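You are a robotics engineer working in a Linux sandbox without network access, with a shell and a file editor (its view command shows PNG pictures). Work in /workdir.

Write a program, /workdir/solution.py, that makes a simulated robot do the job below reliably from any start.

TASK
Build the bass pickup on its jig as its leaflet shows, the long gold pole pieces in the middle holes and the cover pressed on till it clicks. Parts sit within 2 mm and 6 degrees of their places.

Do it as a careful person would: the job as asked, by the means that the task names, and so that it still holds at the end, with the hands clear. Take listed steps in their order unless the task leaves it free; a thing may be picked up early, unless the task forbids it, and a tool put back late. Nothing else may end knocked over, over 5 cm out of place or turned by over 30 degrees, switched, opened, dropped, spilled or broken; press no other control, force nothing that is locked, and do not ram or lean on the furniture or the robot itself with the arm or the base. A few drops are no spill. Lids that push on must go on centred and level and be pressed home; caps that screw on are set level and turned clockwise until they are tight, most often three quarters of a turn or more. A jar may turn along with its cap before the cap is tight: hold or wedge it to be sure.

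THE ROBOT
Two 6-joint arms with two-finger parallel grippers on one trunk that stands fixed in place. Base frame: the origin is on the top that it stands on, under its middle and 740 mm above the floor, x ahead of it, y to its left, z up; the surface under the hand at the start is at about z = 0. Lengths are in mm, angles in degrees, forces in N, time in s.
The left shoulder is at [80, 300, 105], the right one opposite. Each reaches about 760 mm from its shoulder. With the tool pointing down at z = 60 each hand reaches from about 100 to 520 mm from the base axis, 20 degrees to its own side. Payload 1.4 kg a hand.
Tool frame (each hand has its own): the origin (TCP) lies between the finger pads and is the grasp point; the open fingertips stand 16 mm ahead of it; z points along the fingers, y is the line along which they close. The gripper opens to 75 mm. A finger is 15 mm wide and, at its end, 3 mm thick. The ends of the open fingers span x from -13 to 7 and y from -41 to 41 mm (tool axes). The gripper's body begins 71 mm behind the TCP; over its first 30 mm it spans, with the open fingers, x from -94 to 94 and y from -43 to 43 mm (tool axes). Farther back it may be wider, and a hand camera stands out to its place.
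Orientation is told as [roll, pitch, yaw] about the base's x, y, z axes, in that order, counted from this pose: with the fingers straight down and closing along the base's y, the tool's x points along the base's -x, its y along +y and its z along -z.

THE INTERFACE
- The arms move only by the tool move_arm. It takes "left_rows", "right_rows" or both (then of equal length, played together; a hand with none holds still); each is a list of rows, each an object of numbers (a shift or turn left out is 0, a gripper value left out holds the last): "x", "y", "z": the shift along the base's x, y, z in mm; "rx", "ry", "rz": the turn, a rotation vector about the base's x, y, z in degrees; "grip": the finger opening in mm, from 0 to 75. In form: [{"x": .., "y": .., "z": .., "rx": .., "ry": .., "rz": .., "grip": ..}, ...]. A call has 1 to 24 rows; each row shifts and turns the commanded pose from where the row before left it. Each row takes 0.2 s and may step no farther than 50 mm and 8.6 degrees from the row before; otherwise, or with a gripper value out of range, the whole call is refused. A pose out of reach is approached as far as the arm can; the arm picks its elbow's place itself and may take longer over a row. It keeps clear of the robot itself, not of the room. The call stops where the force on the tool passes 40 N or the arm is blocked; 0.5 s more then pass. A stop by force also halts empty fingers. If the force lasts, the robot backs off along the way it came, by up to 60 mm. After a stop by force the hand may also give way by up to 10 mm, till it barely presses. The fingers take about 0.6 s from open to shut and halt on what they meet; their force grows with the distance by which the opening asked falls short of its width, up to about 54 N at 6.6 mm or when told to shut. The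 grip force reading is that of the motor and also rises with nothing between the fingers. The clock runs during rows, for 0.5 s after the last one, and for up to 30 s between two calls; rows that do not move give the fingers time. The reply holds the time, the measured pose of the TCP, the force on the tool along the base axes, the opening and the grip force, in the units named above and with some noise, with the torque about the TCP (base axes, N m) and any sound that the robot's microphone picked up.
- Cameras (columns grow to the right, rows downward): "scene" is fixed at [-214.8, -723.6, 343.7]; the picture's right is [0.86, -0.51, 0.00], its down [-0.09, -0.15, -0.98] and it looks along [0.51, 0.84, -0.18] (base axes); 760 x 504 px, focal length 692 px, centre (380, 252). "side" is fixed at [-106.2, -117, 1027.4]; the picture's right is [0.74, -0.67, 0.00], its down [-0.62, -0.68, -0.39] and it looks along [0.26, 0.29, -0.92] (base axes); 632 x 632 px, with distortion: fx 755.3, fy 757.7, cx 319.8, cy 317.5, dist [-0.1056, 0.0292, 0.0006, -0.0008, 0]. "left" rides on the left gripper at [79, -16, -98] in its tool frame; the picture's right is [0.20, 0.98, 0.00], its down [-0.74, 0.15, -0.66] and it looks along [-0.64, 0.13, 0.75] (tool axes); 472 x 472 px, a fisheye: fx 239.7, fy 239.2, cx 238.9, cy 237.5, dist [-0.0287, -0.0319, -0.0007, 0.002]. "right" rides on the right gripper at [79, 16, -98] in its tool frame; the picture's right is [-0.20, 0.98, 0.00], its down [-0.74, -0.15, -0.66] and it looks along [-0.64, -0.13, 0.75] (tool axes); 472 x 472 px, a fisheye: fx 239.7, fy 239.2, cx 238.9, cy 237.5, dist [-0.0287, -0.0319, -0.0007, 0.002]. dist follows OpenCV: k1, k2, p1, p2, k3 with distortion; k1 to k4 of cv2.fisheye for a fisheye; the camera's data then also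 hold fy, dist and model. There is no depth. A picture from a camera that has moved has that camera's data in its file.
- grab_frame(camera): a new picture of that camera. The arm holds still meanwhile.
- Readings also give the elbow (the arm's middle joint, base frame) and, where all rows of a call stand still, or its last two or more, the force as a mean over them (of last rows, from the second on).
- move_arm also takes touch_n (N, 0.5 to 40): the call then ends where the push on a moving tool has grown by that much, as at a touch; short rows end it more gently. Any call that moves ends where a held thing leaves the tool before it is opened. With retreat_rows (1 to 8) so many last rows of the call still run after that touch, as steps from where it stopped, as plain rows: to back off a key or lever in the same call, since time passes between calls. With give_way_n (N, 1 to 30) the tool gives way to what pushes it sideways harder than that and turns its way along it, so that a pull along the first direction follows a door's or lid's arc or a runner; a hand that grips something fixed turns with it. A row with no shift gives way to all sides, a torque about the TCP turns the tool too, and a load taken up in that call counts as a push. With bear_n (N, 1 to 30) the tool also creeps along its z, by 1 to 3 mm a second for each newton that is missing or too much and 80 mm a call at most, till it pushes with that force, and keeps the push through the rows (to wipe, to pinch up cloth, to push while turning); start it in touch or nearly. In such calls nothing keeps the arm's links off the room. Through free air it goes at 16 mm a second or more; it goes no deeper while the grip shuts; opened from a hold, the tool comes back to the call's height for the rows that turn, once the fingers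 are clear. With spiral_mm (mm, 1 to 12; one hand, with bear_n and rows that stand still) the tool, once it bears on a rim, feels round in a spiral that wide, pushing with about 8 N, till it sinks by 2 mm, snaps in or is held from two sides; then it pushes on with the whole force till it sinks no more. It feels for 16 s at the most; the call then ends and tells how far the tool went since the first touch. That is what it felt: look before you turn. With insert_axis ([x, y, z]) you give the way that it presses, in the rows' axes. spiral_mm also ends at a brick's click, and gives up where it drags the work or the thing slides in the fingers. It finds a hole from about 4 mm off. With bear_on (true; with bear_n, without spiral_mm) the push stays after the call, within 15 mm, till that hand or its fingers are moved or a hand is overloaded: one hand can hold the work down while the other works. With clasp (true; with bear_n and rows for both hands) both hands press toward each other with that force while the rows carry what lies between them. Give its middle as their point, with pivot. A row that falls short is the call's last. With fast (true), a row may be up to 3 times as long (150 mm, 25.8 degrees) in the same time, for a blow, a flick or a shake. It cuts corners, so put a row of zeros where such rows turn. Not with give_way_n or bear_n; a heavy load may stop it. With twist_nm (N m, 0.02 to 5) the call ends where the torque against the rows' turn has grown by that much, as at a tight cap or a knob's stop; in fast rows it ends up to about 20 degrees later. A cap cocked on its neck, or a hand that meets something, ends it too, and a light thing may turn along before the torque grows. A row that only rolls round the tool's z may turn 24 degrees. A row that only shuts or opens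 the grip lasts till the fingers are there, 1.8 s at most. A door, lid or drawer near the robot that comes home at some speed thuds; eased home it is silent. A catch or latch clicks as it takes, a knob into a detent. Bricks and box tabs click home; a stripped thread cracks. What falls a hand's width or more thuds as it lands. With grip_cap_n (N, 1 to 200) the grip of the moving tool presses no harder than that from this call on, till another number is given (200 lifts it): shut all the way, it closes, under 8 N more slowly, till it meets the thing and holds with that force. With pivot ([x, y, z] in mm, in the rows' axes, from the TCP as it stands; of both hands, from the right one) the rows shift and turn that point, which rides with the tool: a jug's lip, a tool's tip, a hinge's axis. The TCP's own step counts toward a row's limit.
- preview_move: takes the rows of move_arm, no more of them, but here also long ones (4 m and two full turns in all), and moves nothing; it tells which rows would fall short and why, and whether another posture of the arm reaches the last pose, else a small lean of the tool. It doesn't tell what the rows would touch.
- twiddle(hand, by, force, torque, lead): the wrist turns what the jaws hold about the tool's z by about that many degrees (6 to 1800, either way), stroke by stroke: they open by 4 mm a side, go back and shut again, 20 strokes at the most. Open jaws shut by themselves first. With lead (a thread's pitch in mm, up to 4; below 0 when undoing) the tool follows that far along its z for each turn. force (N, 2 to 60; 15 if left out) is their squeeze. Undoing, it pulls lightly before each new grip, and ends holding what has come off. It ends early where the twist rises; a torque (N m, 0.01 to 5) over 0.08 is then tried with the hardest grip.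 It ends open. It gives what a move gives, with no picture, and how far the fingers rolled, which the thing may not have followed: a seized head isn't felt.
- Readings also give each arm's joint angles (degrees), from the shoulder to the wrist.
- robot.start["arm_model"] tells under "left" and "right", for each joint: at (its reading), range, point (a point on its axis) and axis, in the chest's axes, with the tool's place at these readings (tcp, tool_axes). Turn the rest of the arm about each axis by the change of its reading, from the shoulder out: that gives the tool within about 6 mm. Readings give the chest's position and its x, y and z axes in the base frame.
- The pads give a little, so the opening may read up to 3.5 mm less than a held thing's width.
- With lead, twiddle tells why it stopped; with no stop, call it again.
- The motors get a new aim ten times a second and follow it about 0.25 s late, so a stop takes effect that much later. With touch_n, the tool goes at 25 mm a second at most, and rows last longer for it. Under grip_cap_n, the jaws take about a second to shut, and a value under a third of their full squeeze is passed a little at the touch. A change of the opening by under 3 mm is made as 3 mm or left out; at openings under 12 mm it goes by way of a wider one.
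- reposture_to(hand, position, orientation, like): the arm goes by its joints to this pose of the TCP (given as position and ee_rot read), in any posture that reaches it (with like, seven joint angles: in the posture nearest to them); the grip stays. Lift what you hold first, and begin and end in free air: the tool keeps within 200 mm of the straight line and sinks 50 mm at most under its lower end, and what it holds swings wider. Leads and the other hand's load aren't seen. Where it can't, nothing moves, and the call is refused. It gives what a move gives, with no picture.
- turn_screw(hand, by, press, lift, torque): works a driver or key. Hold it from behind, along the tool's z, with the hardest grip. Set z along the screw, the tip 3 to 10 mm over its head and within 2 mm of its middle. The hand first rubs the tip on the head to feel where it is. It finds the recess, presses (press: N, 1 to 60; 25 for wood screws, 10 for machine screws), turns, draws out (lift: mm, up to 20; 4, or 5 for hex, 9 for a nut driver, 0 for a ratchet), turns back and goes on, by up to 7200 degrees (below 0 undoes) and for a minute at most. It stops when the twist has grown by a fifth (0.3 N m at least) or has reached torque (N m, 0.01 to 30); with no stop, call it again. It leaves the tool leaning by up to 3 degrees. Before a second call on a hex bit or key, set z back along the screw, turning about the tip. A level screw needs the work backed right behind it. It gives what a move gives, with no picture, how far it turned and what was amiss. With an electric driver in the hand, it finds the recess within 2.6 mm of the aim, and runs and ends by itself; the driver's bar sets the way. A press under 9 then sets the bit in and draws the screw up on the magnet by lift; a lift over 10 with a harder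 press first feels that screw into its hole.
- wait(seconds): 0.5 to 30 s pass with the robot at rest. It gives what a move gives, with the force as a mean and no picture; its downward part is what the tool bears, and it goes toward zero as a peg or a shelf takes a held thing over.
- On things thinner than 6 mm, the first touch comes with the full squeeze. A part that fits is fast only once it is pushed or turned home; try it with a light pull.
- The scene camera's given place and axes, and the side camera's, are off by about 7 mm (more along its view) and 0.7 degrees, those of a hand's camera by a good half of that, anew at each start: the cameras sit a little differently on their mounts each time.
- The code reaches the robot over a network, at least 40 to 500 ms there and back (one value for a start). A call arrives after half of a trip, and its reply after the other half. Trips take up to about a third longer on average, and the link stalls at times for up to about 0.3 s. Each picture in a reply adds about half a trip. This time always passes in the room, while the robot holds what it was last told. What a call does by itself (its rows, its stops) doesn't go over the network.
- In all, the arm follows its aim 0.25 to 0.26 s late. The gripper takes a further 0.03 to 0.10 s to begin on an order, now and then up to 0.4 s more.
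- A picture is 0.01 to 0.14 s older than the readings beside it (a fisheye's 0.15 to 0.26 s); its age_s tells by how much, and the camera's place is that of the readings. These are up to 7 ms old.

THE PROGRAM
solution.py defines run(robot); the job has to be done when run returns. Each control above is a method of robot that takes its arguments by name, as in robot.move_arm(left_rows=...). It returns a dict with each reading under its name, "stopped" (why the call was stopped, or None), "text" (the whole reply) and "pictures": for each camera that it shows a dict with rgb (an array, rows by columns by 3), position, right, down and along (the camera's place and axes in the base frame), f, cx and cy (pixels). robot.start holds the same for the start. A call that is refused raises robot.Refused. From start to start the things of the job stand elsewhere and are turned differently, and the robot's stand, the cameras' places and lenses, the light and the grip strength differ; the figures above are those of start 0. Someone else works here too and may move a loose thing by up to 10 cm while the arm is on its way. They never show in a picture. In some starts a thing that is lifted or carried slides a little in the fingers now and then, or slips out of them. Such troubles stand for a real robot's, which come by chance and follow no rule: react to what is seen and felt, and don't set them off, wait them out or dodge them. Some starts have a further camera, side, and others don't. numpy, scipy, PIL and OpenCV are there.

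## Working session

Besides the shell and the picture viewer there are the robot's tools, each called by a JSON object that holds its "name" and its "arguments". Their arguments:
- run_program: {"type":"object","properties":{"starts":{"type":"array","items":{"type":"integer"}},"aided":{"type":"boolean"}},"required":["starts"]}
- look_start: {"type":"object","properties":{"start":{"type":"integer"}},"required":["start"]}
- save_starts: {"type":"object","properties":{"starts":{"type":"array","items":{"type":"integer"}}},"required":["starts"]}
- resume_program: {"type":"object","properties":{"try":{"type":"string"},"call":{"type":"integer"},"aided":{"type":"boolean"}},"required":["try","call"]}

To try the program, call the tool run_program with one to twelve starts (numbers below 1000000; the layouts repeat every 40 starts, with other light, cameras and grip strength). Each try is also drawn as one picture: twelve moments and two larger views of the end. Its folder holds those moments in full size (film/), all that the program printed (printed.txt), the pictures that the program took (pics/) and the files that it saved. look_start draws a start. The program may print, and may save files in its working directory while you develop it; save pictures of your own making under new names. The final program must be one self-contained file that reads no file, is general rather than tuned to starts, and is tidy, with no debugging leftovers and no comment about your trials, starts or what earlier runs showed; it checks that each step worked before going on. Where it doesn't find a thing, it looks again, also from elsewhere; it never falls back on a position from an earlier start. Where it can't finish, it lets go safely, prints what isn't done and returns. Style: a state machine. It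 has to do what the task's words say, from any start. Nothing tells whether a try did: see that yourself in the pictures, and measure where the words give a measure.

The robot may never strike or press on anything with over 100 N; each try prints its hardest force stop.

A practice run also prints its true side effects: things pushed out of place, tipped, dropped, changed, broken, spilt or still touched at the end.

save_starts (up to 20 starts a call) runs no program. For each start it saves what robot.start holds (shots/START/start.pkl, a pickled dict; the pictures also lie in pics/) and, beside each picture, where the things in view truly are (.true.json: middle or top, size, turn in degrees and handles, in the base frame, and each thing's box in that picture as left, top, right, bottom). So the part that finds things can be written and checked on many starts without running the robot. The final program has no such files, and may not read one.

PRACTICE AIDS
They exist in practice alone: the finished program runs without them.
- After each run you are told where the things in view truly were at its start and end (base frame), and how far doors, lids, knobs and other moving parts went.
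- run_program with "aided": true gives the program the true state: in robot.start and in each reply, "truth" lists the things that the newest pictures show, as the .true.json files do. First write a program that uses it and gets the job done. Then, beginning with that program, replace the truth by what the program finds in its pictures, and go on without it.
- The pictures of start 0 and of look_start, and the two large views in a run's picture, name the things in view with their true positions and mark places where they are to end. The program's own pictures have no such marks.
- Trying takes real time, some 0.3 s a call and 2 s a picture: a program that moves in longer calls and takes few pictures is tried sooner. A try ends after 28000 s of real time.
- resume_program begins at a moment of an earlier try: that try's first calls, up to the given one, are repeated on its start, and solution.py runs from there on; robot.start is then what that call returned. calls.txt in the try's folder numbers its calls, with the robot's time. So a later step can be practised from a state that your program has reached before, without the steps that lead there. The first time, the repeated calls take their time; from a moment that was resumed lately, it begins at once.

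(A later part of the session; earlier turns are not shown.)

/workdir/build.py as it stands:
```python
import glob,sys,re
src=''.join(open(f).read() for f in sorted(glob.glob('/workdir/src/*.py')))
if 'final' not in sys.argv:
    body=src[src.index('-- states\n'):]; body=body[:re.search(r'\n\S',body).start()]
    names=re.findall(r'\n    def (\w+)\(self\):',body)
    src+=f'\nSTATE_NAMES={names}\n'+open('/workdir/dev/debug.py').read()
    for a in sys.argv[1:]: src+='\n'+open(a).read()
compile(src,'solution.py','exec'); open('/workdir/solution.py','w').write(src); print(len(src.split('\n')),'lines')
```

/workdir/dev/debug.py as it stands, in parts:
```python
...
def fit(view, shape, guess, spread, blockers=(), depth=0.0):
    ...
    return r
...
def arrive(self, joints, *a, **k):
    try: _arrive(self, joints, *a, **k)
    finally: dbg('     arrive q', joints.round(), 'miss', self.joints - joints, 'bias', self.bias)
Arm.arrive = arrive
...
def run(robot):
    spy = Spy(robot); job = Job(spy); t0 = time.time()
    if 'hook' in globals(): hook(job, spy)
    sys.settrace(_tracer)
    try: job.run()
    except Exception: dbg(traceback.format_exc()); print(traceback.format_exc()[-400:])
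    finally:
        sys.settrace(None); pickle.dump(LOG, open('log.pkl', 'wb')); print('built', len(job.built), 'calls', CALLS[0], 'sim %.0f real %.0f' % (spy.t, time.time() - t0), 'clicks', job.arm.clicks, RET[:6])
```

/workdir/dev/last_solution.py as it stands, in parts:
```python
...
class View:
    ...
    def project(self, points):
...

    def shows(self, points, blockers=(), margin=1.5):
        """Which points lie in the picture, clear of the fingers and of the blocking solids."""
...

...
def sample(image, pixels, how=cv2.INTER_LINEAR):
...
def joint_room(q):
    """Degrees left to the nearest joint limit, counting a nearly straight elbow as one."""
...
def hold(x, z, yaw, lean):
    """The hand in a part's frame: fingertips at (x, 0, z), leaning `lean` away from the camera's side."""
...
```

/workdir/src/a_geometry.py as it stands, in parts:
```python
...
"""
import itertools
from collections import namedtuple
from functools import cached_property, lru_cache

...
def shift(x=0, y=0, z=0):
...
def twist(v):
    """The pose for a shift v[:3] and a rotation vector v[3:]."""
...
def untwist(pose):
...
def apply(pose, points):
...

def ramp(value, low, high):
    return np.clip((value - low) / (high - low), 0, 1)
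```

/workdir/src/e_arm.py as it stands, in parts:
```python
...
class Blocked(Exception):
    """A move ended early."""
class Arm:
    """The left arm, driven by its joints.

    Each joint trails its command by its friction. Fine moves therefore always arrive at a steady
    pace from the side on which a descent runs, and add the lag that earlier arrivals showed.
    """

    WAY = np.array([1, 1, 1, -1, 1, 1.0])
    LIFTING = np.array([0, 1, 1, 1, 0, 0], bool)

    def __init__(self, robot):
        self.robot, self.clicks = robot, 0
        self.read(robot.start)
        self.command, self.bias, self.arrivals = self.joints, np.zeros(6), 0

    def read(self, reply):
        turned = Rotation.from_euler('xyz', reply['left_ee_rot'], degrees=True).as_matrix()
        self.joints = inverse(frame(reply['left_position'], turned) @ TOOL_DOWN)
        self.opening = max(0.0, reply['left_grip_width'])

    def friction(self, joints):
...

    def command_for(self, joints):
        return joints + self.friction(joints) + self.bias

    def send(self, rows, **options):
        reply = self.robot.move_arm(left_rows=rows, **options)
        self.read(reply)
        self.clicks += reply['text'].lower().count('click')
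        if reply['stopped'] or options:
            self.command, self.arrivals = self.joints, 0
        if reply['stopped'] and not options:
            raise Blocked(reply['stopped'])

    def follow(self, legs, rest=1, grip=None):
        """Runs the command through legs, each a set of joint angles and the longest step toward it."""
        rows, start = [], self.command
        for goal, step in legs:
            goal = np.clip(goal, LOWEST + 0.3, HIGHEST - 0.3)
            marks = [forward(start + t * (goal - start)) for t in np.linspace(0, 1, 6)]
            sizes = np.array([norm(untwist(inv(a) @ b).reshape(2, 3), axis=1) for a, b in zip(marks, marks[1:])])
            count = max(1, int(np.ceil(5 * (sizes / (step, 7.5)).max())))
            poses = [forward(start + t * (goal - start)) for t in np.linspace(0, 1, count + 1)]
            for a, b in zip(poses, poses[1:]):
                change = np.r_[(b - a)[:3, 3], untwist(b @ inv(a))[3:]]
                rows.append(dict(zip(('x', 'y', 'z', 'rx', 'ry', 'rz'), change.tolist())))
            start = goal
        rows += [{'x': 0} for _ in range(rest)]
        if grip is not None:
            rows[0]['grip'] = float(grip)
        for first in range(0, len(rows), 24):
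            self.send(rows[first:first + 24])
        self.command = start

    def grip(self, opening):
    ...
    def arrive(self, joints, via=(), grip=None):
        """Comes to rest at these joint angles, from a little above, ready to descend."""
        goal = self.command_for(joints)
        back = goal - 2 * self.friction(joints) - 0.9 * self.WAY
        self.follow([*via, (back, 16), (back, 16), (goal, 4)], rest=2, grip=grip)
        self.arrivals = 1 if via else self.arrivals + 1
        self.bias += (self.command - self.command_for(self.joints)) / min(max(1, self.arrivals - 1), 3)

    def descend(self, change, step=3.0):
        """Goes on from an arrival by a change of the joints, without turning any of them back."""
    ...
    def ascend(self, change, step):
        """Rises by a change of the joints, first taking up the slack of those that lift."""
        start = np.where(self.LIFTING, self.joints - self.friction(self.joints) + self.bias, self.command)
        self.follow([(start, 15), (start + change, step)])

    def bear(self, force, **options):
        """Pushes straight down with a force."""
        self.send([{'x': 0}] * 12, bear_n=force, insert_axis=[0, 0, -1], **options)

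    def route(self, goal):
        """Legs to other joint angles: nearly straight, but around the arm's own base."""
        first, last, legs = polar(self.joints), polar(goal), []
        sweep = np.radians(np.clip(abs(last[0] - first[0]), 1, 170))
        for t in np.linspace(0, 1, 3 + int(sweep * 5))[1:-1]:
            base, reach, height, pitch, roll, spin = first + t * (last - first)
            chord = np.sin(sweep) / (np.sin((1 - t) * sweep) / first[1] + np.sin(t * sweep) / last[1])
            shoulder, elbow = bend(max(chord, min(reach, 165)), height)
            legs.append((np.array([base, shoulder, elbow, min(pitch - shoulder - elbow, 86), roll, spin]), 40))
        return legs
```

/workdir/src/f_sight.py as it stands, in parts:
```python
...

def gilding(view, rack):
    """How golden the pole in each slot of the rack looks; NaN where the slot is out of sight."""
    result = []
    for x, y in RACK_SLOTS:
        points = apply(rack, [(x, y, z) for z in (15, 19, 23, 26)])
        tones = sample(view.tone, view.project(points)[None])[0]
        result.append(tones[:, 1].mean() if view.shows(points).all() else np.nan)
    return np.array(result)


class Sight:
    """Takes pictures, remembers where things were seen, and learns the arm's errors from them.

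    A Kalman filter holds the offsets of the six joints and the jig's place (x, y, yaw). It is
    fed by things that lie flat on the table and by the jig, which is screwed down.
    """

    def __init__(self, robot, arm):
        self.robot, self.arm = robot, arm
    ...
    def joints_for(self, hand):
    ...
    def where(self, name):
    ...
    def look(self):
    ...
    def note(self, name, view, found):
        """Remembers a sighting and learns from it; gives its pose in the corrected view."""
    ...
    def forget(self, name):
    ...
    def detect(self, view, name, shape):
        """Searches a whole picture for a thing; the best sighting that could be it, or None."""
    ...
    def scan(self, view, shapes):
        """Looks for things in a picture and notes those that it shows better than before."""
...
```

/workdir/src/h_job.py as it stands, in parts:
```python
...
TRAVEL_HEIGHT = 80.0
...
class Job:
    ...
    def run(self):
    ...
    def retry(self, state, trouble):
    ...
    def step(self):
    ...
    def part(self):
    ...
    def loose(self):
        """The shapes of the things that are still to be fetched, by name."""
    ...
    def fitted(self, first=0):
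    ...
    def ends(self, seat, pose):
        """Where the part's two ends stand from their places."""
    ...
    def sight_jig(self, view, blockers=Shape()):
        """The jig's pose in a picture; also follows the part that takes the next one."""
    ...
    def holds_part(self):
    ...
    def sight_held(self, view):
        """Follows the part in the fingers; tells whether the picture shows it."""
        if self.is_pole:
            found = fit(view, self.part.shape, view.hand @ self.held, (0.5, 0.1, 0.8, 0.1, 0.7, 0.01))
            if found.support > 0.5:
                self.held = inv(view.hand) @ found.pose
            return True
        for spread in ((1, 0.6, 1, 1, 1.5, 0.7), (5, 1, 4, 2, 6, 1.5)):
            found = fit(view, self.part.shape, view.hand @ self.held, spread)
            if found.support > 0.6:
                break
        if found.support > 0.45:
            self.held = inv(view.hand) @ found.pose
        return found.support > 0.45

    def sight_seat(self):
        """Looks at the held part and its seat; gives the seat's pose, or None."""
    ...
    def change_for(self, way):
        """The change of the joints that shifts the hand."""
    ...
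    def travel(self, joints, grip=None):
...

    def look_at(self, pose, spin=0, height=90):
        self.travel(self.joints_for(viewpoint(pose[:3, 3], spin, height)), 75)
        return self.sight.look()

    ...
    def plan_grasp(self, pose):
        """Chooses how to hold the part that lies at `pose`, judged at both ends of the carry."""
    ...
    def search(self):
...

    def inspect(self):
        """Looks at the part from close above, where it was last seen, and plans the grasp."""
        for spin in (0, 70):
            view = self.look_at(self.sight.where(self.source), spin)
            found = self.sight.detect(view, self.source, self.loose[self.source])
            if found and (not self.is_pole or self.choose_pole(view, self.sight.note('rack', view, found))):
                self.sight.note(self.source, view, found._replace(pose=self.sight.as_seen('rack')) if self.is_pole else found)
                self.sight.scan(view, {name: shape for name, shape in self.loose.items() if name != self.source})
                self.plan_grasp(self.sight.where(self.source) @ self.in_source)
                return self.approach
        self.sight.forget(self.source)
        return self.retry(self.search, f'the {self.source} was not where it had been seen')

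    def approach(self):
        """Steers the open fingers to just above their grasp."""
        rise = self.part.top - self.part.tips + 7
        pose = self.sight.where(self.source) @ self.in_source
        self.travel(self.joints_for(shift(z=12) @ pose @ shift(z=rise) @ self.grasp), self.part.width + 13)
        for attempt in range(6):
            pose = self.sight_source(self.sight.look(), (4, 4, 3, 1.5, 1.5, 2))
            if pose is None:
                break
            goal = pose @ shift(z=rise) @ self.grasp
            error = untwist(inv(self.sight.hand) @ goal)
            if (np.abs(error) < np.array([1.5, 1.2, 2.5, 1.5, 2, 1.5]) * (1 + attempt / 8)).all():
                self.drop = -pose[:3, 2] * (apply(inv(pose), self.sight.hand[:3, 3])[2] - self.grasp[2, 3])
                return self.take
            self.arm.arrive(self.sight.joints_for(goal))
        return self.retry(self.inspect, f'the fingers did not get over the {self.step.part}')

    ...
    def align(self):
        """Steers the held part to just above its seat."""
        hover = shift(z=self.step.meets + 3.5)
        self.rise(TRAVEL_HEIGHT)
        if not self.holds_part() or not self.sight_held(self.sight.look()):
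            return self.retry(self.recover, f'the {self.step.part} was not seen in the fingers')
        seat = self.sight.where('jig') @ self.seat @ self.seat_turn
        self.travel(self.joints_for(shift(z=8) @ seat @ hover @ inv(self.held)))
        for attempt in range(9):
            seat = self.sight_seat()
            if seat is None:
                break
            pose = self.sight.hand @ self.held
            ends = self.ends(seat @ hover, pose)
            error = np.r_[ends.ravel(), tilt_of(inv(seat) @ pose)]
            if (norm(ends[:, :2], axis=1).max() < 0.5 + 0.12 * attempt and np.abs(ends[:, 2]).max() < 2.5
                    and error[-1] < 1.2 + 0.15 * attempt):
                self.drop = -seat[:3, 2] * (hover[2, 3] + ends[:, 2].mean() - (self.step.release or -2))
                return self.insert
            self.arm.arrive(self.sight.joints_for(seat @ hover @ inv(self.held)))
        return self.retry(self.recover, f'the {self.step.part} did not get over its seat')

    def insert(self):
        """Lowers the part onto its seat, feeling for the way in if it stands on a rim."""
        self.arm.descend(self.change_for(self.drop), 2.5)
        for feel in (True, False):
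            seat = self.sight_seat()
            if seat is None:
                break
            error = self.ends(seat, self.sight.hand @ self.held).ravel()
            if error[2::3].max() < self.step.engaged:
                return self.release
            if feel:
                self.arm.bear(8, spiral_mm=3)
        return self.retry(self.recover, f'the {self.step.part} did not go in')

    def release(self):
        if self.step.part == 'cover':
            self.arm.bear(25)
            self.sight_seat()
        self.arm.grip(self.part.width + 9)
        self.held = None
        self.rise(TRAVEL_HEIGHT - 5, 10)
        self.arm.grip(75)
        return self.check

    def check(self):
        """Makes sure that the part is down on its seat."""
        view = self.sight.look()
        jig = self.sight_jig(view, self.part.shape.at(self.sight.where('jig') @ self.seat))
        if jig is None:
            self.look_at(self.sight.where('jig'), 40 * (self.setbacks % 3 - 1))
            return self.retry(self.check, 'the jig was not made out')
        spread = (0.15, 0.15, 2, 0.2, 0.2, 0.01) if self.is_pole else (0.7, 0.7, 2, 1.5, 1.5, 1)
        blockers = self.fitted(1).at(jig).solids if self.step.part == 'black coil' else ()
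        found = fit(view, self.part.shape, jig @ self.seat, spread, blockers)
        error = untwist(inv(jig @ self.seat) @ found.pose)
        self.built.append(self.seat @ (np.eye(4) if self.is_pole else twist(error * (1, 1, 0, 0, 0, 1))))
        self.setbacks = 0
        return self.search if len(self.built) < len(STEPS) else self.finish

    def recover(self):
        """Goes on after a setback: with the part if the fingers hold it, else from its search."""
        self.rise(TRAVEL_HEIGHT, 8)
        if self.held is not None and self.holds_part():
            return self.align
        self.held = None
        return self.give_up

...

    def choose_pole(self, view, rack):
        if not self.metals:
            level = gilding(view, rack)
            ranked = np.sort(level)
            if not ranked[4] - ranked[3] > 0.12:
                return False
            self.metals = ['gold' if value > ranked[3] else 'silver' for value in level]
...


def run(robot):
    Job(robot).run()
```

```bash
cd /workdir && python - <<'EOF'
p='src/e_arm.py'; s=open(p).read()
s=s.replace('''pace from the side on which a descent runs, and add the lag that earlier arrivals showed.''','''pace from the side on which a descent runs. Each such arrival also tells where the command stands.''')
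s=s.replace('''        self.robot, self.clicks = robot, 0
        self.read(robot.start)
        self.command, self.bias, self.arrivals = self.joints, np.zeros(6), 0
''','''        self.robot, self.heard_click = robot, False
        self.read(robot.start)
        self.command, self.arrivals = self.joints, 0
''')
s=s.replace('''        self.opening = max(0.0, reply['left_grip_width'])
''','''        self.opening, self.support = max(0.0, reply['left_grip_width']), reply['left_force'][2]
''')
s=s.replace('''    def command_for(self, joints):
        return joints + self.friction(joints) + self.bias

''','')
a=s.index("    def send"); b=s.index("    def follow")
s=s[:a]+'''    def send(self, rows):
        reply = self.robot.move_arm(left_rows=rows)
        self.read(reply)
        self.heard_click |= bool(re.search(r'heard:.*(snap|click)', reply['text']))
        if reply['stopped']:
            self.command, self.arrivals = self.joints, 0
            raise Blocked(reply['stopped'])

'''+s[b:]
s=s.replace("goal = self.command_for(joints)","goal = joints + self.friction(joints)")
s=s.replace("self.bias += (self.command - self.command_for(self.joints)) / min(max(1, self.arrivals - 1), 3)",
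 "self.command = goal + (self.joints - joints) / np.clip(self.arrivals - 1, 1, 2.5)")
s=s.replace("self.joints - self.friction(self.joints) + self.bias,","self.joints - self.friction(self.joints),")
a=s.index("    def bear"); b=s.index("    def route")
s=s[:a]+s[b:]
open(p,'w').write(s)
p='src/a_geometry.py'; s=open(p).read()
s=s.replace("import itertools\n","import itertools\nimport re\n")
s=s[:s.index("def ramp")]
open(p,'w').write(s)

p='src/h_job.py'; s=open(p).read()
a=s.index("    def insert(self)"); b=s.index("    def recover(self)")
s=s[:a]+'''    def insert(self):
        """Lowers the part onto its seat."""
        self.arm.descend(self.change_for(self.drop), 2.5)
        seat = self.sight_seat()
        if seat is not None:
            error = self.ends(seat, self.sight.hand @ self.held).ravel()
            if error[2::3].max() < self.step.engaged:
                return self.release
        return self.retry(self.recover, f'the {self.step.part} did not go in')

    def release(self):
        if self.step.part == 'cover':
            self.push()
        self.arm.grip(self.part.width + 9)
        self.held = None
        return self.check

    def check(self):
        """Makes sure that the part is down on its seat."""
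        self.rise(TRAVEL_HEIGHT - 5, 10)
        self.arm.grip(75)
        view = self.sight.look()
        jig = self.sight_jig(view, self.part.shape.at(self.sight.where('jig') @ self.seat))
        if jig is None:
            self.look_at(self.sight.where('jig'), 40 * (self.setbacks % 3 - 1))
            return self.retry(self.check, 'the jig was not made out')
        seat = jig @ self.seat
        spread = (0.15, 0.15, 1.5, 0.2, 0.2, 0.01) if self.is_pole else (0.7, 0.7, 2, 1.5, 1.5, 1)
        blockers = self.fitted(1).at(jig).solids if self.step.part == 'black coil' else ()
        found = max((fit(view, self.part.shape, seat @ shift(z=z), spread, blockers) for z in (0, 5)),
                    key=lambda sighting: sighting.support - 0.02 * abs((inv(seat) @ sighting.pose)[2, 3]))
        error = self.ends(seat, found.pose).ravel()
        if found.support < 0.45 or np.abs(np.delete(error, [2, 5])).max() > 2:
            return self.retry(self.lose, f'the {self.step.part} was not seen on its seat')
        if error[2::3].max() > 1.6 or (self.step.part == 'cover' and not self.arm.heard_click):
            self.drop = error[2::3]
            return self.retry(self.press, f'the {self.step.part} did not go down')
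        self.built.append(self.seat @ twist(untwist(inv(seat) @ found.pose) * (1, 1, 0, 0, 0, 1)))
        self.setbacks = 0
        if len(self.built) == len(STEPS):
            return self.finish
        return self.pick_pole if self.is_pole and self.metals else self.search

    def press(self):
        """Presses the part home with the shut fingertips."""
        along = 0.3 * self.part.length * np.clip(np.diff(self.drop)[0] / 2, -1, 1)
        height = self.part.top + max(self.drop) + 8
        goals = [self.seat @ hold(along, height, yaw, 0) for yaw in range(0, 360, 180 if self.part.length else 90)]
        goal = max(goals, key=lambda goal: joint_room(self.sight.joints_for(self.sight.where('jig') @ goal)))
        self.travel(self.joints_for(shift(z=10) @ self.sight.where('jig') @ goal), 0)
        for _ in range(4):
            jig = self.sight_jig(self.sight.look(), self.part.shape.at(self.sight.where('jig') @ self.seat))
            if jig is None:
                break
            if norm((jig @ goal - self.sight.hand)[:3, 3]) < 2:
                self.arm.descend(self.change_for((0, 0, -9 - max(self.drop))))
                self.push()
                break
            self.arm.arrive(self.sight.joints_for(jig @ goal))
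        return self.check

    def lose(self):
        return self.give_up

'''+s[b:]
s=s.replace('''    def look_at(self''','''    def push(self):
        """Bears down from a touch, the cover till it clicks, and lets up again."""
        force, start = (32 if self.step.part == 'cover' else 12), self.arm.command
        self.arm.heard_click &= self.step.part == 'cover'
        for _ in range(12):
            if self.arm.support > force or self.arm.heard_click:
                break
            self.arm.descend(self.change_for((0, 0, -np.clip((force - self.arm.support) / 2, 2, 5))))
        self.arm.follow([(start, 6)])

    def look_at(self''')
a=s.index("    def inspect(self)"); b=s.index("    def approach(self)")
s=s[:a]+'''    def inspect(self):
        """Looks at the part from close above, where it was last seen."""
        for spin in (0, 70):
            view = self.look_at(self.sight.where(self.source), spin)
            found = self.sight.detect(view, self.source, self.loose[self.source])
            if found:
                pose = self.sight.note(self.source, view, found)
                if self.is_pole:
                    self.metals = self.metals or read_rack(view, pose)
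                if self.metals or not self.is_pole:
                    self.sight.scan(view, {name: shape for name, shape in self.loose.items() if name != self.source})
                    return self.approach
        self.sight.forget(self.source)
        return self.retry(self.search, f'the {self.source} was not where it had been seen')

'''+s[b:]
s=s.replace('''        rise = self.part.top - self.part.tips + 7
        pose = self.sight.where(self.source) @ self.in_source
''','''        if self.is_pole:
            self.slot = self.metals.index(self.step.part.split()[0])
        rise = self.part.top - self.part.tips + 7
        pose = self.sight.where(self.source) @ self.in_source
        self.plan_grasp(pose)
''')
s=s.replace("self.pick_pole if","self.approach if")
a=s.index("    def choose_pole"); b=s.index("def run(robot)")
s=s[:a].rstrip('\n')+'\n\n\n'+s[b:]
s=s.replace('''        if not self.holds_part() or not self.sight_held(self.sight.look()):
''','''        if not self.holds_part() or not (self.is_pole or self.sight_held(self.sight.look())):
''')
s=s.replace("hover = shift(z=self.step.meets + 3.5)","hover = shift(z=self.step.meets + 3)").replace("np.abs(ends[:, 2]).max() < 2.5","np.abs(ends[:, 2]).max() < 2")
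s=s.replace("< 0.5 + 0.12 * attempt and","< 0.5 + 0.1 * attempt and")
open(p,'w').write(s)

p='src/f_sight.py'; s=open(p).read()
a=s.index("def gilding"); b=s.index("class Sight")
s=s[:a]+'''def read_rack(view, rack):
    """The metal of each pole in the full rack, by colour; empty unless four clearly stand out as golden."""
    points = np.array([apply(rack, [(x, y, z) for z in (15, 19, 23, 26)]) for x, y in RACK_SLOTS])
    yellow = sample(view.tone, view.project(points))[..., 1].mean(1)
    ranked = np.sort(yellow)
    if view.shows(points.reshape(-1, 3)).all() and ranked[4] - ranked[3] > 0.12:
        return ['gold' if value > ranked[3] else 'silver' for value in yellow]
    return []


'''+s[b:]
open(p,'w').write(s)
p='dev/debug.py'; s=open(p).read()
s=s.replace(", 'bias', self.bias","").replace("'clicks', job.arm.clicks","'click', job.arm.heard_click")
open(p,'w').write(s)
EOF
python build.py; python lst.py | grep -E "^==|baseplate \[|holder|black coil" | awk '/^==/{printf "\n%s", $3; next}{gsub(/\.0/,""); printf " | %s", substr($0,5,40)}' | cut -c1-140
```

```text
1320 lines

0 | black coil [-38, 326, 8] [92, 23, 16] 81 | brass baseplate [267, 250, 17] [124, 54,
1 | black coil [109, 20, 8] [92, 23, 16] 84  | brass baseplate [212, 317, 17] [124, 54,
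2 | black coil [75, 494, 8] [92, 23, 16] -10 | brass baseplate [55, 483, 22] [124, 54, 
3 | black coil [134, 138, 8] [92, 23, 16] -1 | brass baseplate [380, 224, 23] [124, 54,
4 | black coil [155, 224, 8] [92, 23, 16] -7 | brass baseplate [351, 55, 25] [124, 54, 
5 | black coil [112, 149, 8] [92, 23, 16] -1 | brass baseplate [417, 74, 26] [124, 54, 
6 | black coil [365, 311, 8] [92, 23, 16] 17 | brass baseplate [213, 208, 20] [124, 54,
7 | black coil [303, 518, 8] [92, 23, 16] -1 | brass baseplate [153, 459, 22] [124, 54,
8 | black coil [62, 150, 8] [92, 23, 16] 93  | brass baseplate [385, 226, 17] [124, 54,
9 | black coil [157, 161, 8] [92, 23, 16] 69 | brass baseplate [131, 126, 23] [124, 54,
10 | black coil [324, 262, 8] [92, 23, 16] 10 | brass baseplate [407, 104, 26] [124, 54,
11 | black coil [136, 158, 8] [92, 23, 16] -3 | brass baseplate [374, 367, 17] [124, 54,
12 | black coil [87, 153, 8] [92, 23, 16] -17 | brass baseplate [380, 278, 22] [124, 54,
13 | black coil [330, 498, 8] [92, 23, 16] -1 | brass baseplate [176, 175, 7] [124, 54, 
14 | black coil [292, 286, 8] [92, 23, 16] -1 | brass baseplate [191, 186, 16] [124, 54,
15 | black coil [149, 134, 8] [92, 23, 16] -1 | brass baseplate [203, 321, 19] [124, 54,
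16 | black coil [161, 103, 8] [92, 23, 16] -7 | brass baseplate [214, 321, 11] [124, 54,
17 | black coil [155, 301, 8] [92, 23, 16] 81 | brass baseplate [158, 106, 19] [124, 54,
18 | black coil [300, 246, 8] [92, 23, 16] -6 | brass baseplate [274, 219, 23] [124, 54,
19 | black coil [434, 427, 8] [92, 23, 16] 93 | brass baseplate [417, 342, 16] [124, 54,
20 | black coil [360, 273, 8] [92, 23, 16] -1 | brass baseplate [379, 293, 23] [124, 54,
21 | black coil [123, 117, 8] [92, 23, 16] 6  | brass baseplate [370, 349, 22] [124, 54,
22 | black coil [72, 523, 8] [92, 23, 16] -10 | brass baseplate [364, 394, 20] [124, 54,
23 | black coil [148, 424, 8] [92, 23, 16] -1 | brass baseplate [188, 501, 19] [124, 54,
24 | black coil [371, 332, 8] [92, 23, 16] -1 | brass baseplate [158, 132, 15] [124, 54,
25 | black coil [117, 32, 8] [92, 23, 16] 161 | brass baseplate [347, 344, 7] [124, 54, 
26 | black coil [444, 224, 8] [92, 23, 16] -9 | brass baseplate [349, 340, 7] [124, 54, 
27 | black coil [304, 299, 8] [92, 23, 16] -9 | brass baseplate [387, 293, 7] [124, 54, 
28 | black coil [113, 115, 8] [92, 23, 16] 55 | brass baseplate [313, 186, 18] [124, 54,
29 | black coil [278, 432, 8] [92, 23, 16] 11 | brass baseplate [223, 338, 7] [124, 54, 
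30 | black coil [141, 183, 8] [92, 23, 16] 9  | brass baseplate [372, 304, 7] [124, 54, 
31 | black coil [154, 173, 8] [92, 23, 16] -1 | brass baseplate [368, 147, 17] [124, 54,
32 | black coil [379, 293, 8] [92, 23, 16] 54 | brass baseplate [365, 67, 26] [124, 54, 
33 | black coil [297, 259, 8] [92, 23, 16] -1 | brass baseplate [280, 326, 18] [124, 54,
34 | black coil [353, 241, 8] [92, 23, 16] 33 | brass baseplate [87, 124, 23] [124, 54, 
35 | black coil [122, 168, 8] [92, 23, 16] 95 | brass baseplate [312, 220, 7] [124, 54, 
36 | black coil [430, 370, 8] [92, 23, 16] -8 | brass baseplate [176, 403, 19] [124, 54,
37 | black coil [104, 90, 8] [92, 23, 16] 155 | brass baseplate [312, 350, 7] [124, 54, 
38 | black coil [255, 282, 8] [92, 23, 16] -8 | brass baseplate [274, 270, 22] [124, 54,
39 | black coil [-52, 303, 8] [92, 23, 16] -1 | brass baseplate [274, 436, 7] [124, 54, 
```

{"name": "run_program", "arguments": {"starts": [1,2,3,4,5,6]}}

```text
start 1: the program ran to its end; ended at 59 s after 24 calls; force stops 0; side effects: none; picture: runs/015_start1/film.png
truly, at the start (base frame, mm): brass baseplate middle [212.0, 317.0, 17.0], turned 150.0 degrees; black coil middle [109.0, 20.0, 8.0], turned 84.0 degrees; cream coil middle [381.0, 241.0, 8.0], turned -79.0 degrees; short silver pole piece middle [339.0, -75.0, 16.0], turned -73.0 degrees; long gold pole piece middle [403.0, -11.0, 17.0], turned -73.0 degrees; long gold pole piece middle [288.0, -47.0, 17.0], turned -73.0 degrees; short silver pole piece middle [377.0, -63.0, 16.0], turned -73.0 degrees; short silver pole piece middle [365.0, -23.0, 16.0], turned -73.0 degrees; long gold pole piece middle [301.0, -87.0, 17.0], turned -73.0 degrees; long gold pole piece middle [415.0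, -51.0, 17.0], turned -73.0 degrees; short silver pole piece middle [326.0, -35.0, 16.0], turned -73.0 degrees; blue pickup cover middle [380.0, 114.0, 9.0], turned -124.0 degrees; cream pickup ring middle [385.0, -292.0, 18.0], turned -90.0 degrees; ribbed parts board middle [430.0, -250.0, 7.0], turned -90.0 degrees; cream pickup ring middle [385.0, -208.0, 18.0], turned -90.0 degrees; white pickguard middle [481.0, -248.0, 16.0], turned -90.0 degrees
truly, at the end (base frame, mm): brass baseplate middle [267.0, 280.0, 20.0], turned 84.0 degrees; black coil middle [109.0, 20.0, 8.0], turned 84.0 degrees; cream coil middle [381.0, 241.0, 8.0], turned -79.0 degrees; short silver pole piece middle [339.0, -75.0, 16.0], turned -73.0 degrees; long gold pole piece middle [403.0, -11.0, 17.0], turned -73.0 degrees; long gold pole piece middle [288.0, -47.0, 17.0], turned -73.0 degrees; short silver pole piece middle [377.0, -63.0, 16.0], turned -73.0 degrees; short silver pole piece middle [365.0, -23.0, 16.0], turned -73.0 degrees; long gold pole piece middle [301.0, -87.0, 17.0], turned -73.0 degrees; long gold pole piece middle [415.0, -51.0, 17.0], turned -73.0 degrees; short silver pole piece middle [326.0, -35.0, 16.0], turned -73.0 degrees; blue pickup cover middle [380.0, 114.0, 9.0], turned -124.0 degrees; cream pickup ring middle [385.0, -292.0, 18.0], turned -90.0 degrees; ribbed parts board middle [430.0, -250.0, 7.0], turned -90.0 degrees; cream pickup ring middle [385.0, -208.0, 18.0], turned -90.0 degrees; white pickguard middle [481.0, -248.0, 16.0], turned -90.0 degrees
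Stopped because the arm was stopped (stopped in row 9 (left hand): the held thing left the tool; the commanded pose is now the measured one).
Not done: baseplate, cream coil, black coil, silver pole, silver pole, silver pole, silver pole, gold pole, gold pole, gold pole, gold pole, cover
built 0 calls 24 sim 59 real 62 click False ['0:arm was stopped (stopped in row 9 (left hand): the held ']

start 2: the program ran to its end; ended at 303 s after 167 calls; force stops 0; side effects: none; picture: runs/015_start2/film.png
truly, at the start (base frame, mm): brass baseplate middle [55.0, 483.0, 22.0], turned -52.0 degrees; black coil middle [75.0, 494.0, 8.0], turned -101.0 degrees; cream coil middle [412.0, 596.0, 8.0], turned -124.0 degrees; short silver pole piece middle [235.0, 231.0, 16.0], turned -115.0 degrees; long gold pole piece middle [325.0, 235.0, 17.0], turned -115.0 degrees; long gold pole piece middle [216.0, 286.0, 17.0], turned -115.0 degrees; short silver pole piece middle [272.0, 214.0, 16.0], turned -115.0 degrees; short silver pole piece middle [289.0, 252.0, 16.0], turned -115.0 degrees; long gold pole piece middle [199.0, 247.0, 17.0], turned -115.0 degrees; long gold pole piece middle [308.0, 197.0, 17.0], turned -115.0 degrees; short silver pole piece middle [253.0, 269.0, 16.0], turned -115.0 degrees; blue pickup cover middle [401.0, 434.0, 9.0], turned -66.0 degrees; pole piece holder middle [262.0, 241.0, 6.0], turned -115.0 degrees; bass pickup leaflet middle [588.0, 378.0, 133.0], turned -95.0 degrees; cream pickup ring middle [385.0, 92.0, 18.0], turned -90.0 degrees; guitar body leaflet middle [643.0, -275.0, 183.0], turned -90.0 degrees
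truly, at the end (base frame, mm): brass baseplate middle [260.0, 410.0, 35.0], turned -90.0 degrees; black coil middle [249.0, 409.0, 39.0], turned -90.0 degrees; cream coil middle [272.0, 410.0, 39.0], turned -90.0 degrees; short silver pole piece middle [235.0, 231.0, 16.0], turned -115.0 degrees; long gold pole piece middle [325.0, 236.0, 17.0], turned -115.0 degrees; long gold pole piece middle [216.0, 286.0, 17.0], turned -115.0 degrees; short silver pole piece middle [272.0, 381.0, 40.0], turned -90.0 degrees; short silver pole piece middle [272.0, 438.0, 40.0], turned -104.0 degrees; long gold pole piece middle [199.0, 248.0, 17.0], turned -115.0 degrees; long gold pole piece middle [308.0, 197.0, 17.0], turned -115.0 degrees; short silver pole piece middle [249.0, 438.0, 40.0], turned -105.0 degrees; blue pickup cover middle [401.0, 434.0, 9.0], turned -66.0 degrees; baseplate rest middle [235.0, 578.0, 8.0], turned -90.0 degrees; pole piece holder middle [262.0, 242.0, 6.0], turned -115.0 degrees; guitar body leaflet middle [643.0, -275.0, 183.0], turned -90.0 degrees; guitar bridge middle [280.0, -540.0, 8.0], turned -90.0 degrees
Stopped because the silver pole was not seen on its seat.
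Not done: silver pole, silver pole, gold pole, gold pole, gold pole, gold pole, cover
built 5 calls 167 sim 303 real 300 click False ['3:silver pole did not go in', '5:silver pole was not seen on its seat']

start 3: the program ran to its end; ended at 310 s after 149 calls; force stops 0; side effects: none; picture: runs/015_start3/film.png
truly, at the start (base frame, mm): brass baseplate middle [380.0, 224.0, 23.0], turned 166.0 degrees; black coil middle [134.0, 138.0, 8.0], turned -163.0 degrees; cream coil middle [395.0, 228.0, 8.0], turned -156.0 degrees; short silver pole piece middle [341.0, -83.0, 16.0], turned -99.0 degrees; long gold pole piece middle [426.0, -54.0, 17.0], turned -99.0 degrees; long gold pole piece middle [307.0, -36.0, 17.0], turned -99.0 degrees; short silver pole piece middle [380.0, -89.0, 16.0], turned -99.0 degrees; short silver pole piece middle [387.0, -48.0, 16.0], turned -99.0 degrees; long gold pole piece middle [301.0, -77.0, 17.0], turned -99.0 degrees; long gold pole piece middle [420.0, -95.0, 17.0], turned -99.0 degrees; short silver pole piece middle [347.0, -42.0, 16.0], turned -99.0 degrees; blue pickup cover middle [358.0, 60.0, 9.0], turned 96.0 degrees; cream pickup ring middle [385.0, -292.0, 18.0], turned -90.0 degrees; ribbed parts board middle [430.0, -250.0, 7.0], turned -90.0 degrees; cream pickup ring middle [385.0, -208.0, 18.0], turned -90.0 degrees; white pickguard middle [481.0, -248.0, 16.0], turned -90.0 degrees
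truly, at the end (base frame, mm): brass baseplate middle [260.0, 110.0, 35.0], turned 90.0 degrees; black coil middle [248.0, 110.0, 39.0], turned 90.0 degrees; cream coil middle [271.0, 110.0, 39.0], turned 90.0 degrees; short silver pole piece middle [341.0, -83.0, 16.0], turned -99.0 degrees; long gold pole piece middle [426.0, -54.0, 17.0], turned -99.0 degrees; long gold pole piece middle [308.0, -36.0, 17.0], turned -99.0 degrees; short silver pole piece middle [271.0, 81.0, 40.0], turned -45.0 degrees; short silver pole piece middle [271.0, 138.0, 40.0], turned -59.0 degrees; long gold pole piece middle [301.0, -77.0, 17.0], turned -99.0 degrees; long gold pole piece middle [420.0, -96.0, 17.0], turned -99.0 degrees; short silver pole piece middle [347.0, -42.0, 16.0], turned -99.0 degrees; blue pickup cover middle [358.0, 60.0, 9.0], turned 96.0 degrees; cream pickup ring middle [385.0, -292.0, 18.0], turned -90.0 degrees; ribbed parts board middle [430.0, -250.0, 7.0], turned -90.0 degrees; cream pickup ring middle [385.0, -208.0, 18.0], turned -90.0 degrees; white pickguard middle [481.0, -248.0, 16.0], turned -90.0 degrees
Stopped because the silver pole was not seen on its seat.
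Not done: silver pole, silver pole, silver pole, gold pole, gold pole, gold pole, gold pole, cover
built 4 calls 149 sim 310 real 294 click False ['3:silver pole did not go in', '4:silver pole was not seen on its seat']

start 4: the program ran to its end; ended at 256 s after 137 calls; force stops 0; side effects: none; picture: runs/015_start4/film.png
truly, at the start (base frame, mm): brass baseplate middle [351.0, 55.0, 25.0], turned 158.0 degrees; black coil middle [155.0, 224.0, 8.0], turned -73.0 degrees; cream coil middle [379.0, 215.0, 8.0], turned 144.0 degrees; short silver pole piece middle [317.0, -96.0, 16.0], turned -70.0 degrees; long gold pole piece middle [378.0, -29.0, 17.0], turned -70.0 degrees; long gold pole piece middle [265.0, -71.0, 17.0], turned -70.0 degrees; short silver pole piece middle [355.0, -82.0, 16.0], turned -70.0 degrees; short silver pole piece middle [340.0, -43.0, 16.0], turned -70.0 degrees; long gold pole piece middle [280.0, -110.0, 17.0], turned -70.0 degrees; long gold pole piece middle [392.0, -68.0, 17.0], turned -70.0 degrees; short silver pole piece middle [303.0, -57.0, 16.0], turned -70.0 degrees; blue pickup cover middle [379.0, 105.0, 9.0], turned -94.0 degrees; cream pickup ring middle [385.0, -292.0, 18.0], turned -90.0 degrees; ribbed parts board middle [430.0, -250.0, 7.0], turned -90.0 degrees; cream pickup ring middle [385.0, -208.0, 18.0], turned -90.0 degrees; white pickguard middle [481.0, -248.0, 16.0], turned -90.0 degrees
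truly, at the end (base frame, mm): brass baseplate middle [260.0, 110.0, 35.0], turned 90.0 degrees; black coil middle [248.0, 110.0, 39.0], turned -90.0 degrees; cream coil middle [272.0, 111.0, 39.0], turned 90.0 degrees; short silver pole piece middle [272.0, 139.0, 40.0], turned -121.0 degrees; long gold pole piece middle [378.0, -29.0, 17.0], turned -69.0 degrees; long gold pole piece middle [265.0, -71.0, 17.0], turned -69.0 degrees; short silver pole piece middle [355.0, -83.0, 16.0], turned -69.0 degrees; short silver pole piece middle [340.0, -43.0, 16.0], turned -69.0 degrees; long gold pole piece middle [280.0, -111.0, 17.0], turned -69.0 degrees; long gold pole piece middle [393.0, -69.0, 17.0], turned -69.0 degrees; short silver pole piece middle [272.0, 82.0, 40.0], turned -105.0 degrees; blue pickup cover middle [379.0, 106.0, 9.0], turned -94.0 degrees; cream pickup ring middle [385.0, -292.0, 18.0], turned -90.0 degrees; ribbed parts board middle [430.0, -250.0, 7.0], turned -90.0 degrees; cream pickup ring middle [385.0, -208.0, 18.0], turned -90.0 degrees; white pickguard middle [481.0, -248.0, 16.0], turned -90.0 degrees
Stopped because the silver pole was not seen on its seat.
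Not done: silver pole, silver pole, silver pole, gold pole, gold pole, gold pole, gold pole, cover
built 4 calls 137 sim 256 real 227 click False ['4:silver pole was not seen on its seat']

start 5: the program ran to its end; ended at 451 s after 173 calls; force stops 0; side effects: none; picture: runs/015_start5/film.png
truly, at the start (base frame, mm): brass baseplate middle [417.0, 74.0, 26.0], turned 70.0 degrees; black coil middle [112.0, 149.0, 8.0], turned -106.0 degrees; cream coil middle [375.0, 316.0, 8.0], turned -114.0 degrees; short silver pole piece middle [243.0, -98.0, 16.0], turned -81.0 degrees; long gold pole piece middle [315.0, -44.0, 17.0], turned -81.0 degrees; long gold pole piece middle [197.0, -62.0, 17.0], turned -81.0 degrees; short silver pole piece middle [282.0, -91.0, 16.0], turned -81.0 degrees; short silver pole piece middle [276.0, -50.0, 16.0], turned -81.0 degrees; long gold pole piece middle [203.0, -104.0, 17.0], turned -81.0 degrees; long gold pole piece middle [322.0, -85.0, 17.0], turned -81.0 degrees; short silver pole piece middle [236.0, -56.0, 16.0], turned -81.0 degrees; blue pickup cover middle [397.0, 91.0, 9.0], turned -73.0 degrees; cream pickup ring middle [385.0, -292.0, 18.0], turned -90.0 degrees; ribbed parts board middle [430.0, -250.0, 7.0], turned -90.0 degrees; cream pickup ring middle [385.0, -208.0, 18.0], turned -90.0 degrees; white pickguard middle [481.0, -248.0, 16.0], turned -90.0 degrees
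truly, at the end (base frame, mm): brass baseplate middle [260.0, 110.0, 35.0], turned 90.0 degrees; black coil middle [248.0, 110.0, 39.0], turned -90.0 degrees; cream coil middle [272.0, 110.0, 39.0], turned 90.0 degrees; short silver pole piece middle [243.0, -98.0, 16.0], turned -81.0 degrees; long gold pole piece middle [315.0, -44.0, 17.0], turned -81.0 degrees; long gold pole piece middle [197.0, -62.0, 17.0], turned -81.0 degrees; short silver pole piece middle [282.0, -91.0, 16.0], turned -81.0 degrees; short silver pole piece middle [276.0, -50.0, 16.0], turned -81.0 degrees; long gold pole piece middle [203.0, -104.0, 17.0], turned -81.0 degrees; long gold pole piece middle [322.0, -85.0, 17.0], turned -81.0 degrees; short silver pole piece middle [236.0, -56.0, 16.0], turned -81.0 degrees; blue pickup cover middle [399.0, 91.0, 9.0], turned -73.0 degrees; pole piece holder middle [259.0, -74.0, 6.0], turned -81.0 degrees; cream pickup ring middle [385.0, -292.0, 18.0], turned -90.0 degrees; ribbed parts board middle [430.0, -250.0, 7.0], turned -90.0 degrees; cream pickup ring middle [385.0, -208.0, 18.0], turned -90.0 degrees
Stopped because the rack was not where it had been seen.
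Not done: silver pole, silver pole, silver pole, silver pole, gold pole, gold pole, gold pole, gold pole, cover
built 3 calls 173 sim 451 real 393 click False ['3:rack was not where it had been seen', '3:rack was not where it had been seen', '3:rack was not where it had been seen', '3:rack was not where it had been seen', '3:rack was not where it had been seen', '3:rack was not where it had been seen']

start 6: the program ran to its end; ended at 364 s after 170 calls; force stops 0; side effects: none; picture: runs/015_start6/film.png
truly, at the start (base frame, mm): brass baseplate middle [213.0, 208.0, 20.0], turned -97.0 degrees; black coil middle [365.0, 311.0, 8.0], turned 174.0 degrees; cream coil middle [385.0, 214.0, 8.0], turned -57.0 degrees; short silver pole piece middle [311.0, -54.0, 16.0], turned -83.0 degrees; long gold pole piece middle [386.0, -3.0, 17.0], turned -83.0 degrees; long gold pole piece middle [266.0, -17.0, 17.0], turned -83.0 degrees; short silver pole piece middle [351.0, -49.0, 16.0], turned -83.0 degrees; short silver pole piece middle [346.0, -8.0, 16.0], turned -83.0 degrees; long gold pole piece middle [271.0, -59.0, 17.0], turned -83.0 degrees; long gold pole piece middle [391.0, -45.0, 17.0], turned -83.0 degrees; short silver pole piece middle [306.0, -12.0, 16.0], turned -83.0 degrees; blue pickup cover middle [375.0, 93.0, 9.0], turned -95.0 degrees; cream pickup ring middle [385.0, -292.0, 18.0], turned -90.0 degrees; ribbed parts board middle [430.0, -250.0, 7.0], turned -90.0 degrees; cream pickup ring middle [385.0, -208.0, 18.0], turned -90.0 degrees; white pickguard middle [481.0, -248.0, 16.0], turned -90.0 degrees
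truly, at the end (base frame, mm): brass baseplate middle [260.0, 110.0, 35.0], turned 90.0 degrees; black coil middle [248.0, 111.0, 39.0], turned 90.0 degrees; cream coil middle [272.0, 111.0, 39.0], turned -90.0 degrees; short silver pole piece middle [272.0, 139.0, 40.0], turned -32.0 degrees; long gold pole piece middle [386.0, -3.0, 17.0], turned -83.0 degrees; long gold pole piece middle [267.0, -17.0, 17.0], turned -83.0 degrees; short silver pole piece middle [248.0, 139.0, 40.0], turned -30.0 degrees; short silver pole piece middle [346.0, -8.0, 16.0], turned -83.0 degrees; long gold pole piece middle [271.0, -59.0, 17.0], turned -83.0 degrees; long gold pole piece middle [391.0, -45.0, 17.0], turned -83.0 degrees; short silver pole piece middle [272.0, 82.0, 40.0], turned -30.0 degrees; blue pickup cover middle [375.0, 93.0, 9.0], turned -95.0 degrees; cream pickup ring middle [385.0, -292.0, 18.0], turned -90.0 degrees; ribbed parts board middle [430.0, -250.0, 7.0], turned -90.0 degrees; cream pickup ring middle [385.0, -208.0, 18.0], turned -90.0 degrees; white pickguard middle [481.0, -248.0, 16.0], turned -90.0 degrees
Stopped because the silver pole was not seen on its seat.
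Not done: silver pole, silver pole, gold pole, gold pole, gold pole, gold pole, cover
built 5 calls 170 sim 363 real 353 click False ['0:fingers missed the baseplate', '5:silver pole was not seen on its seat']
```

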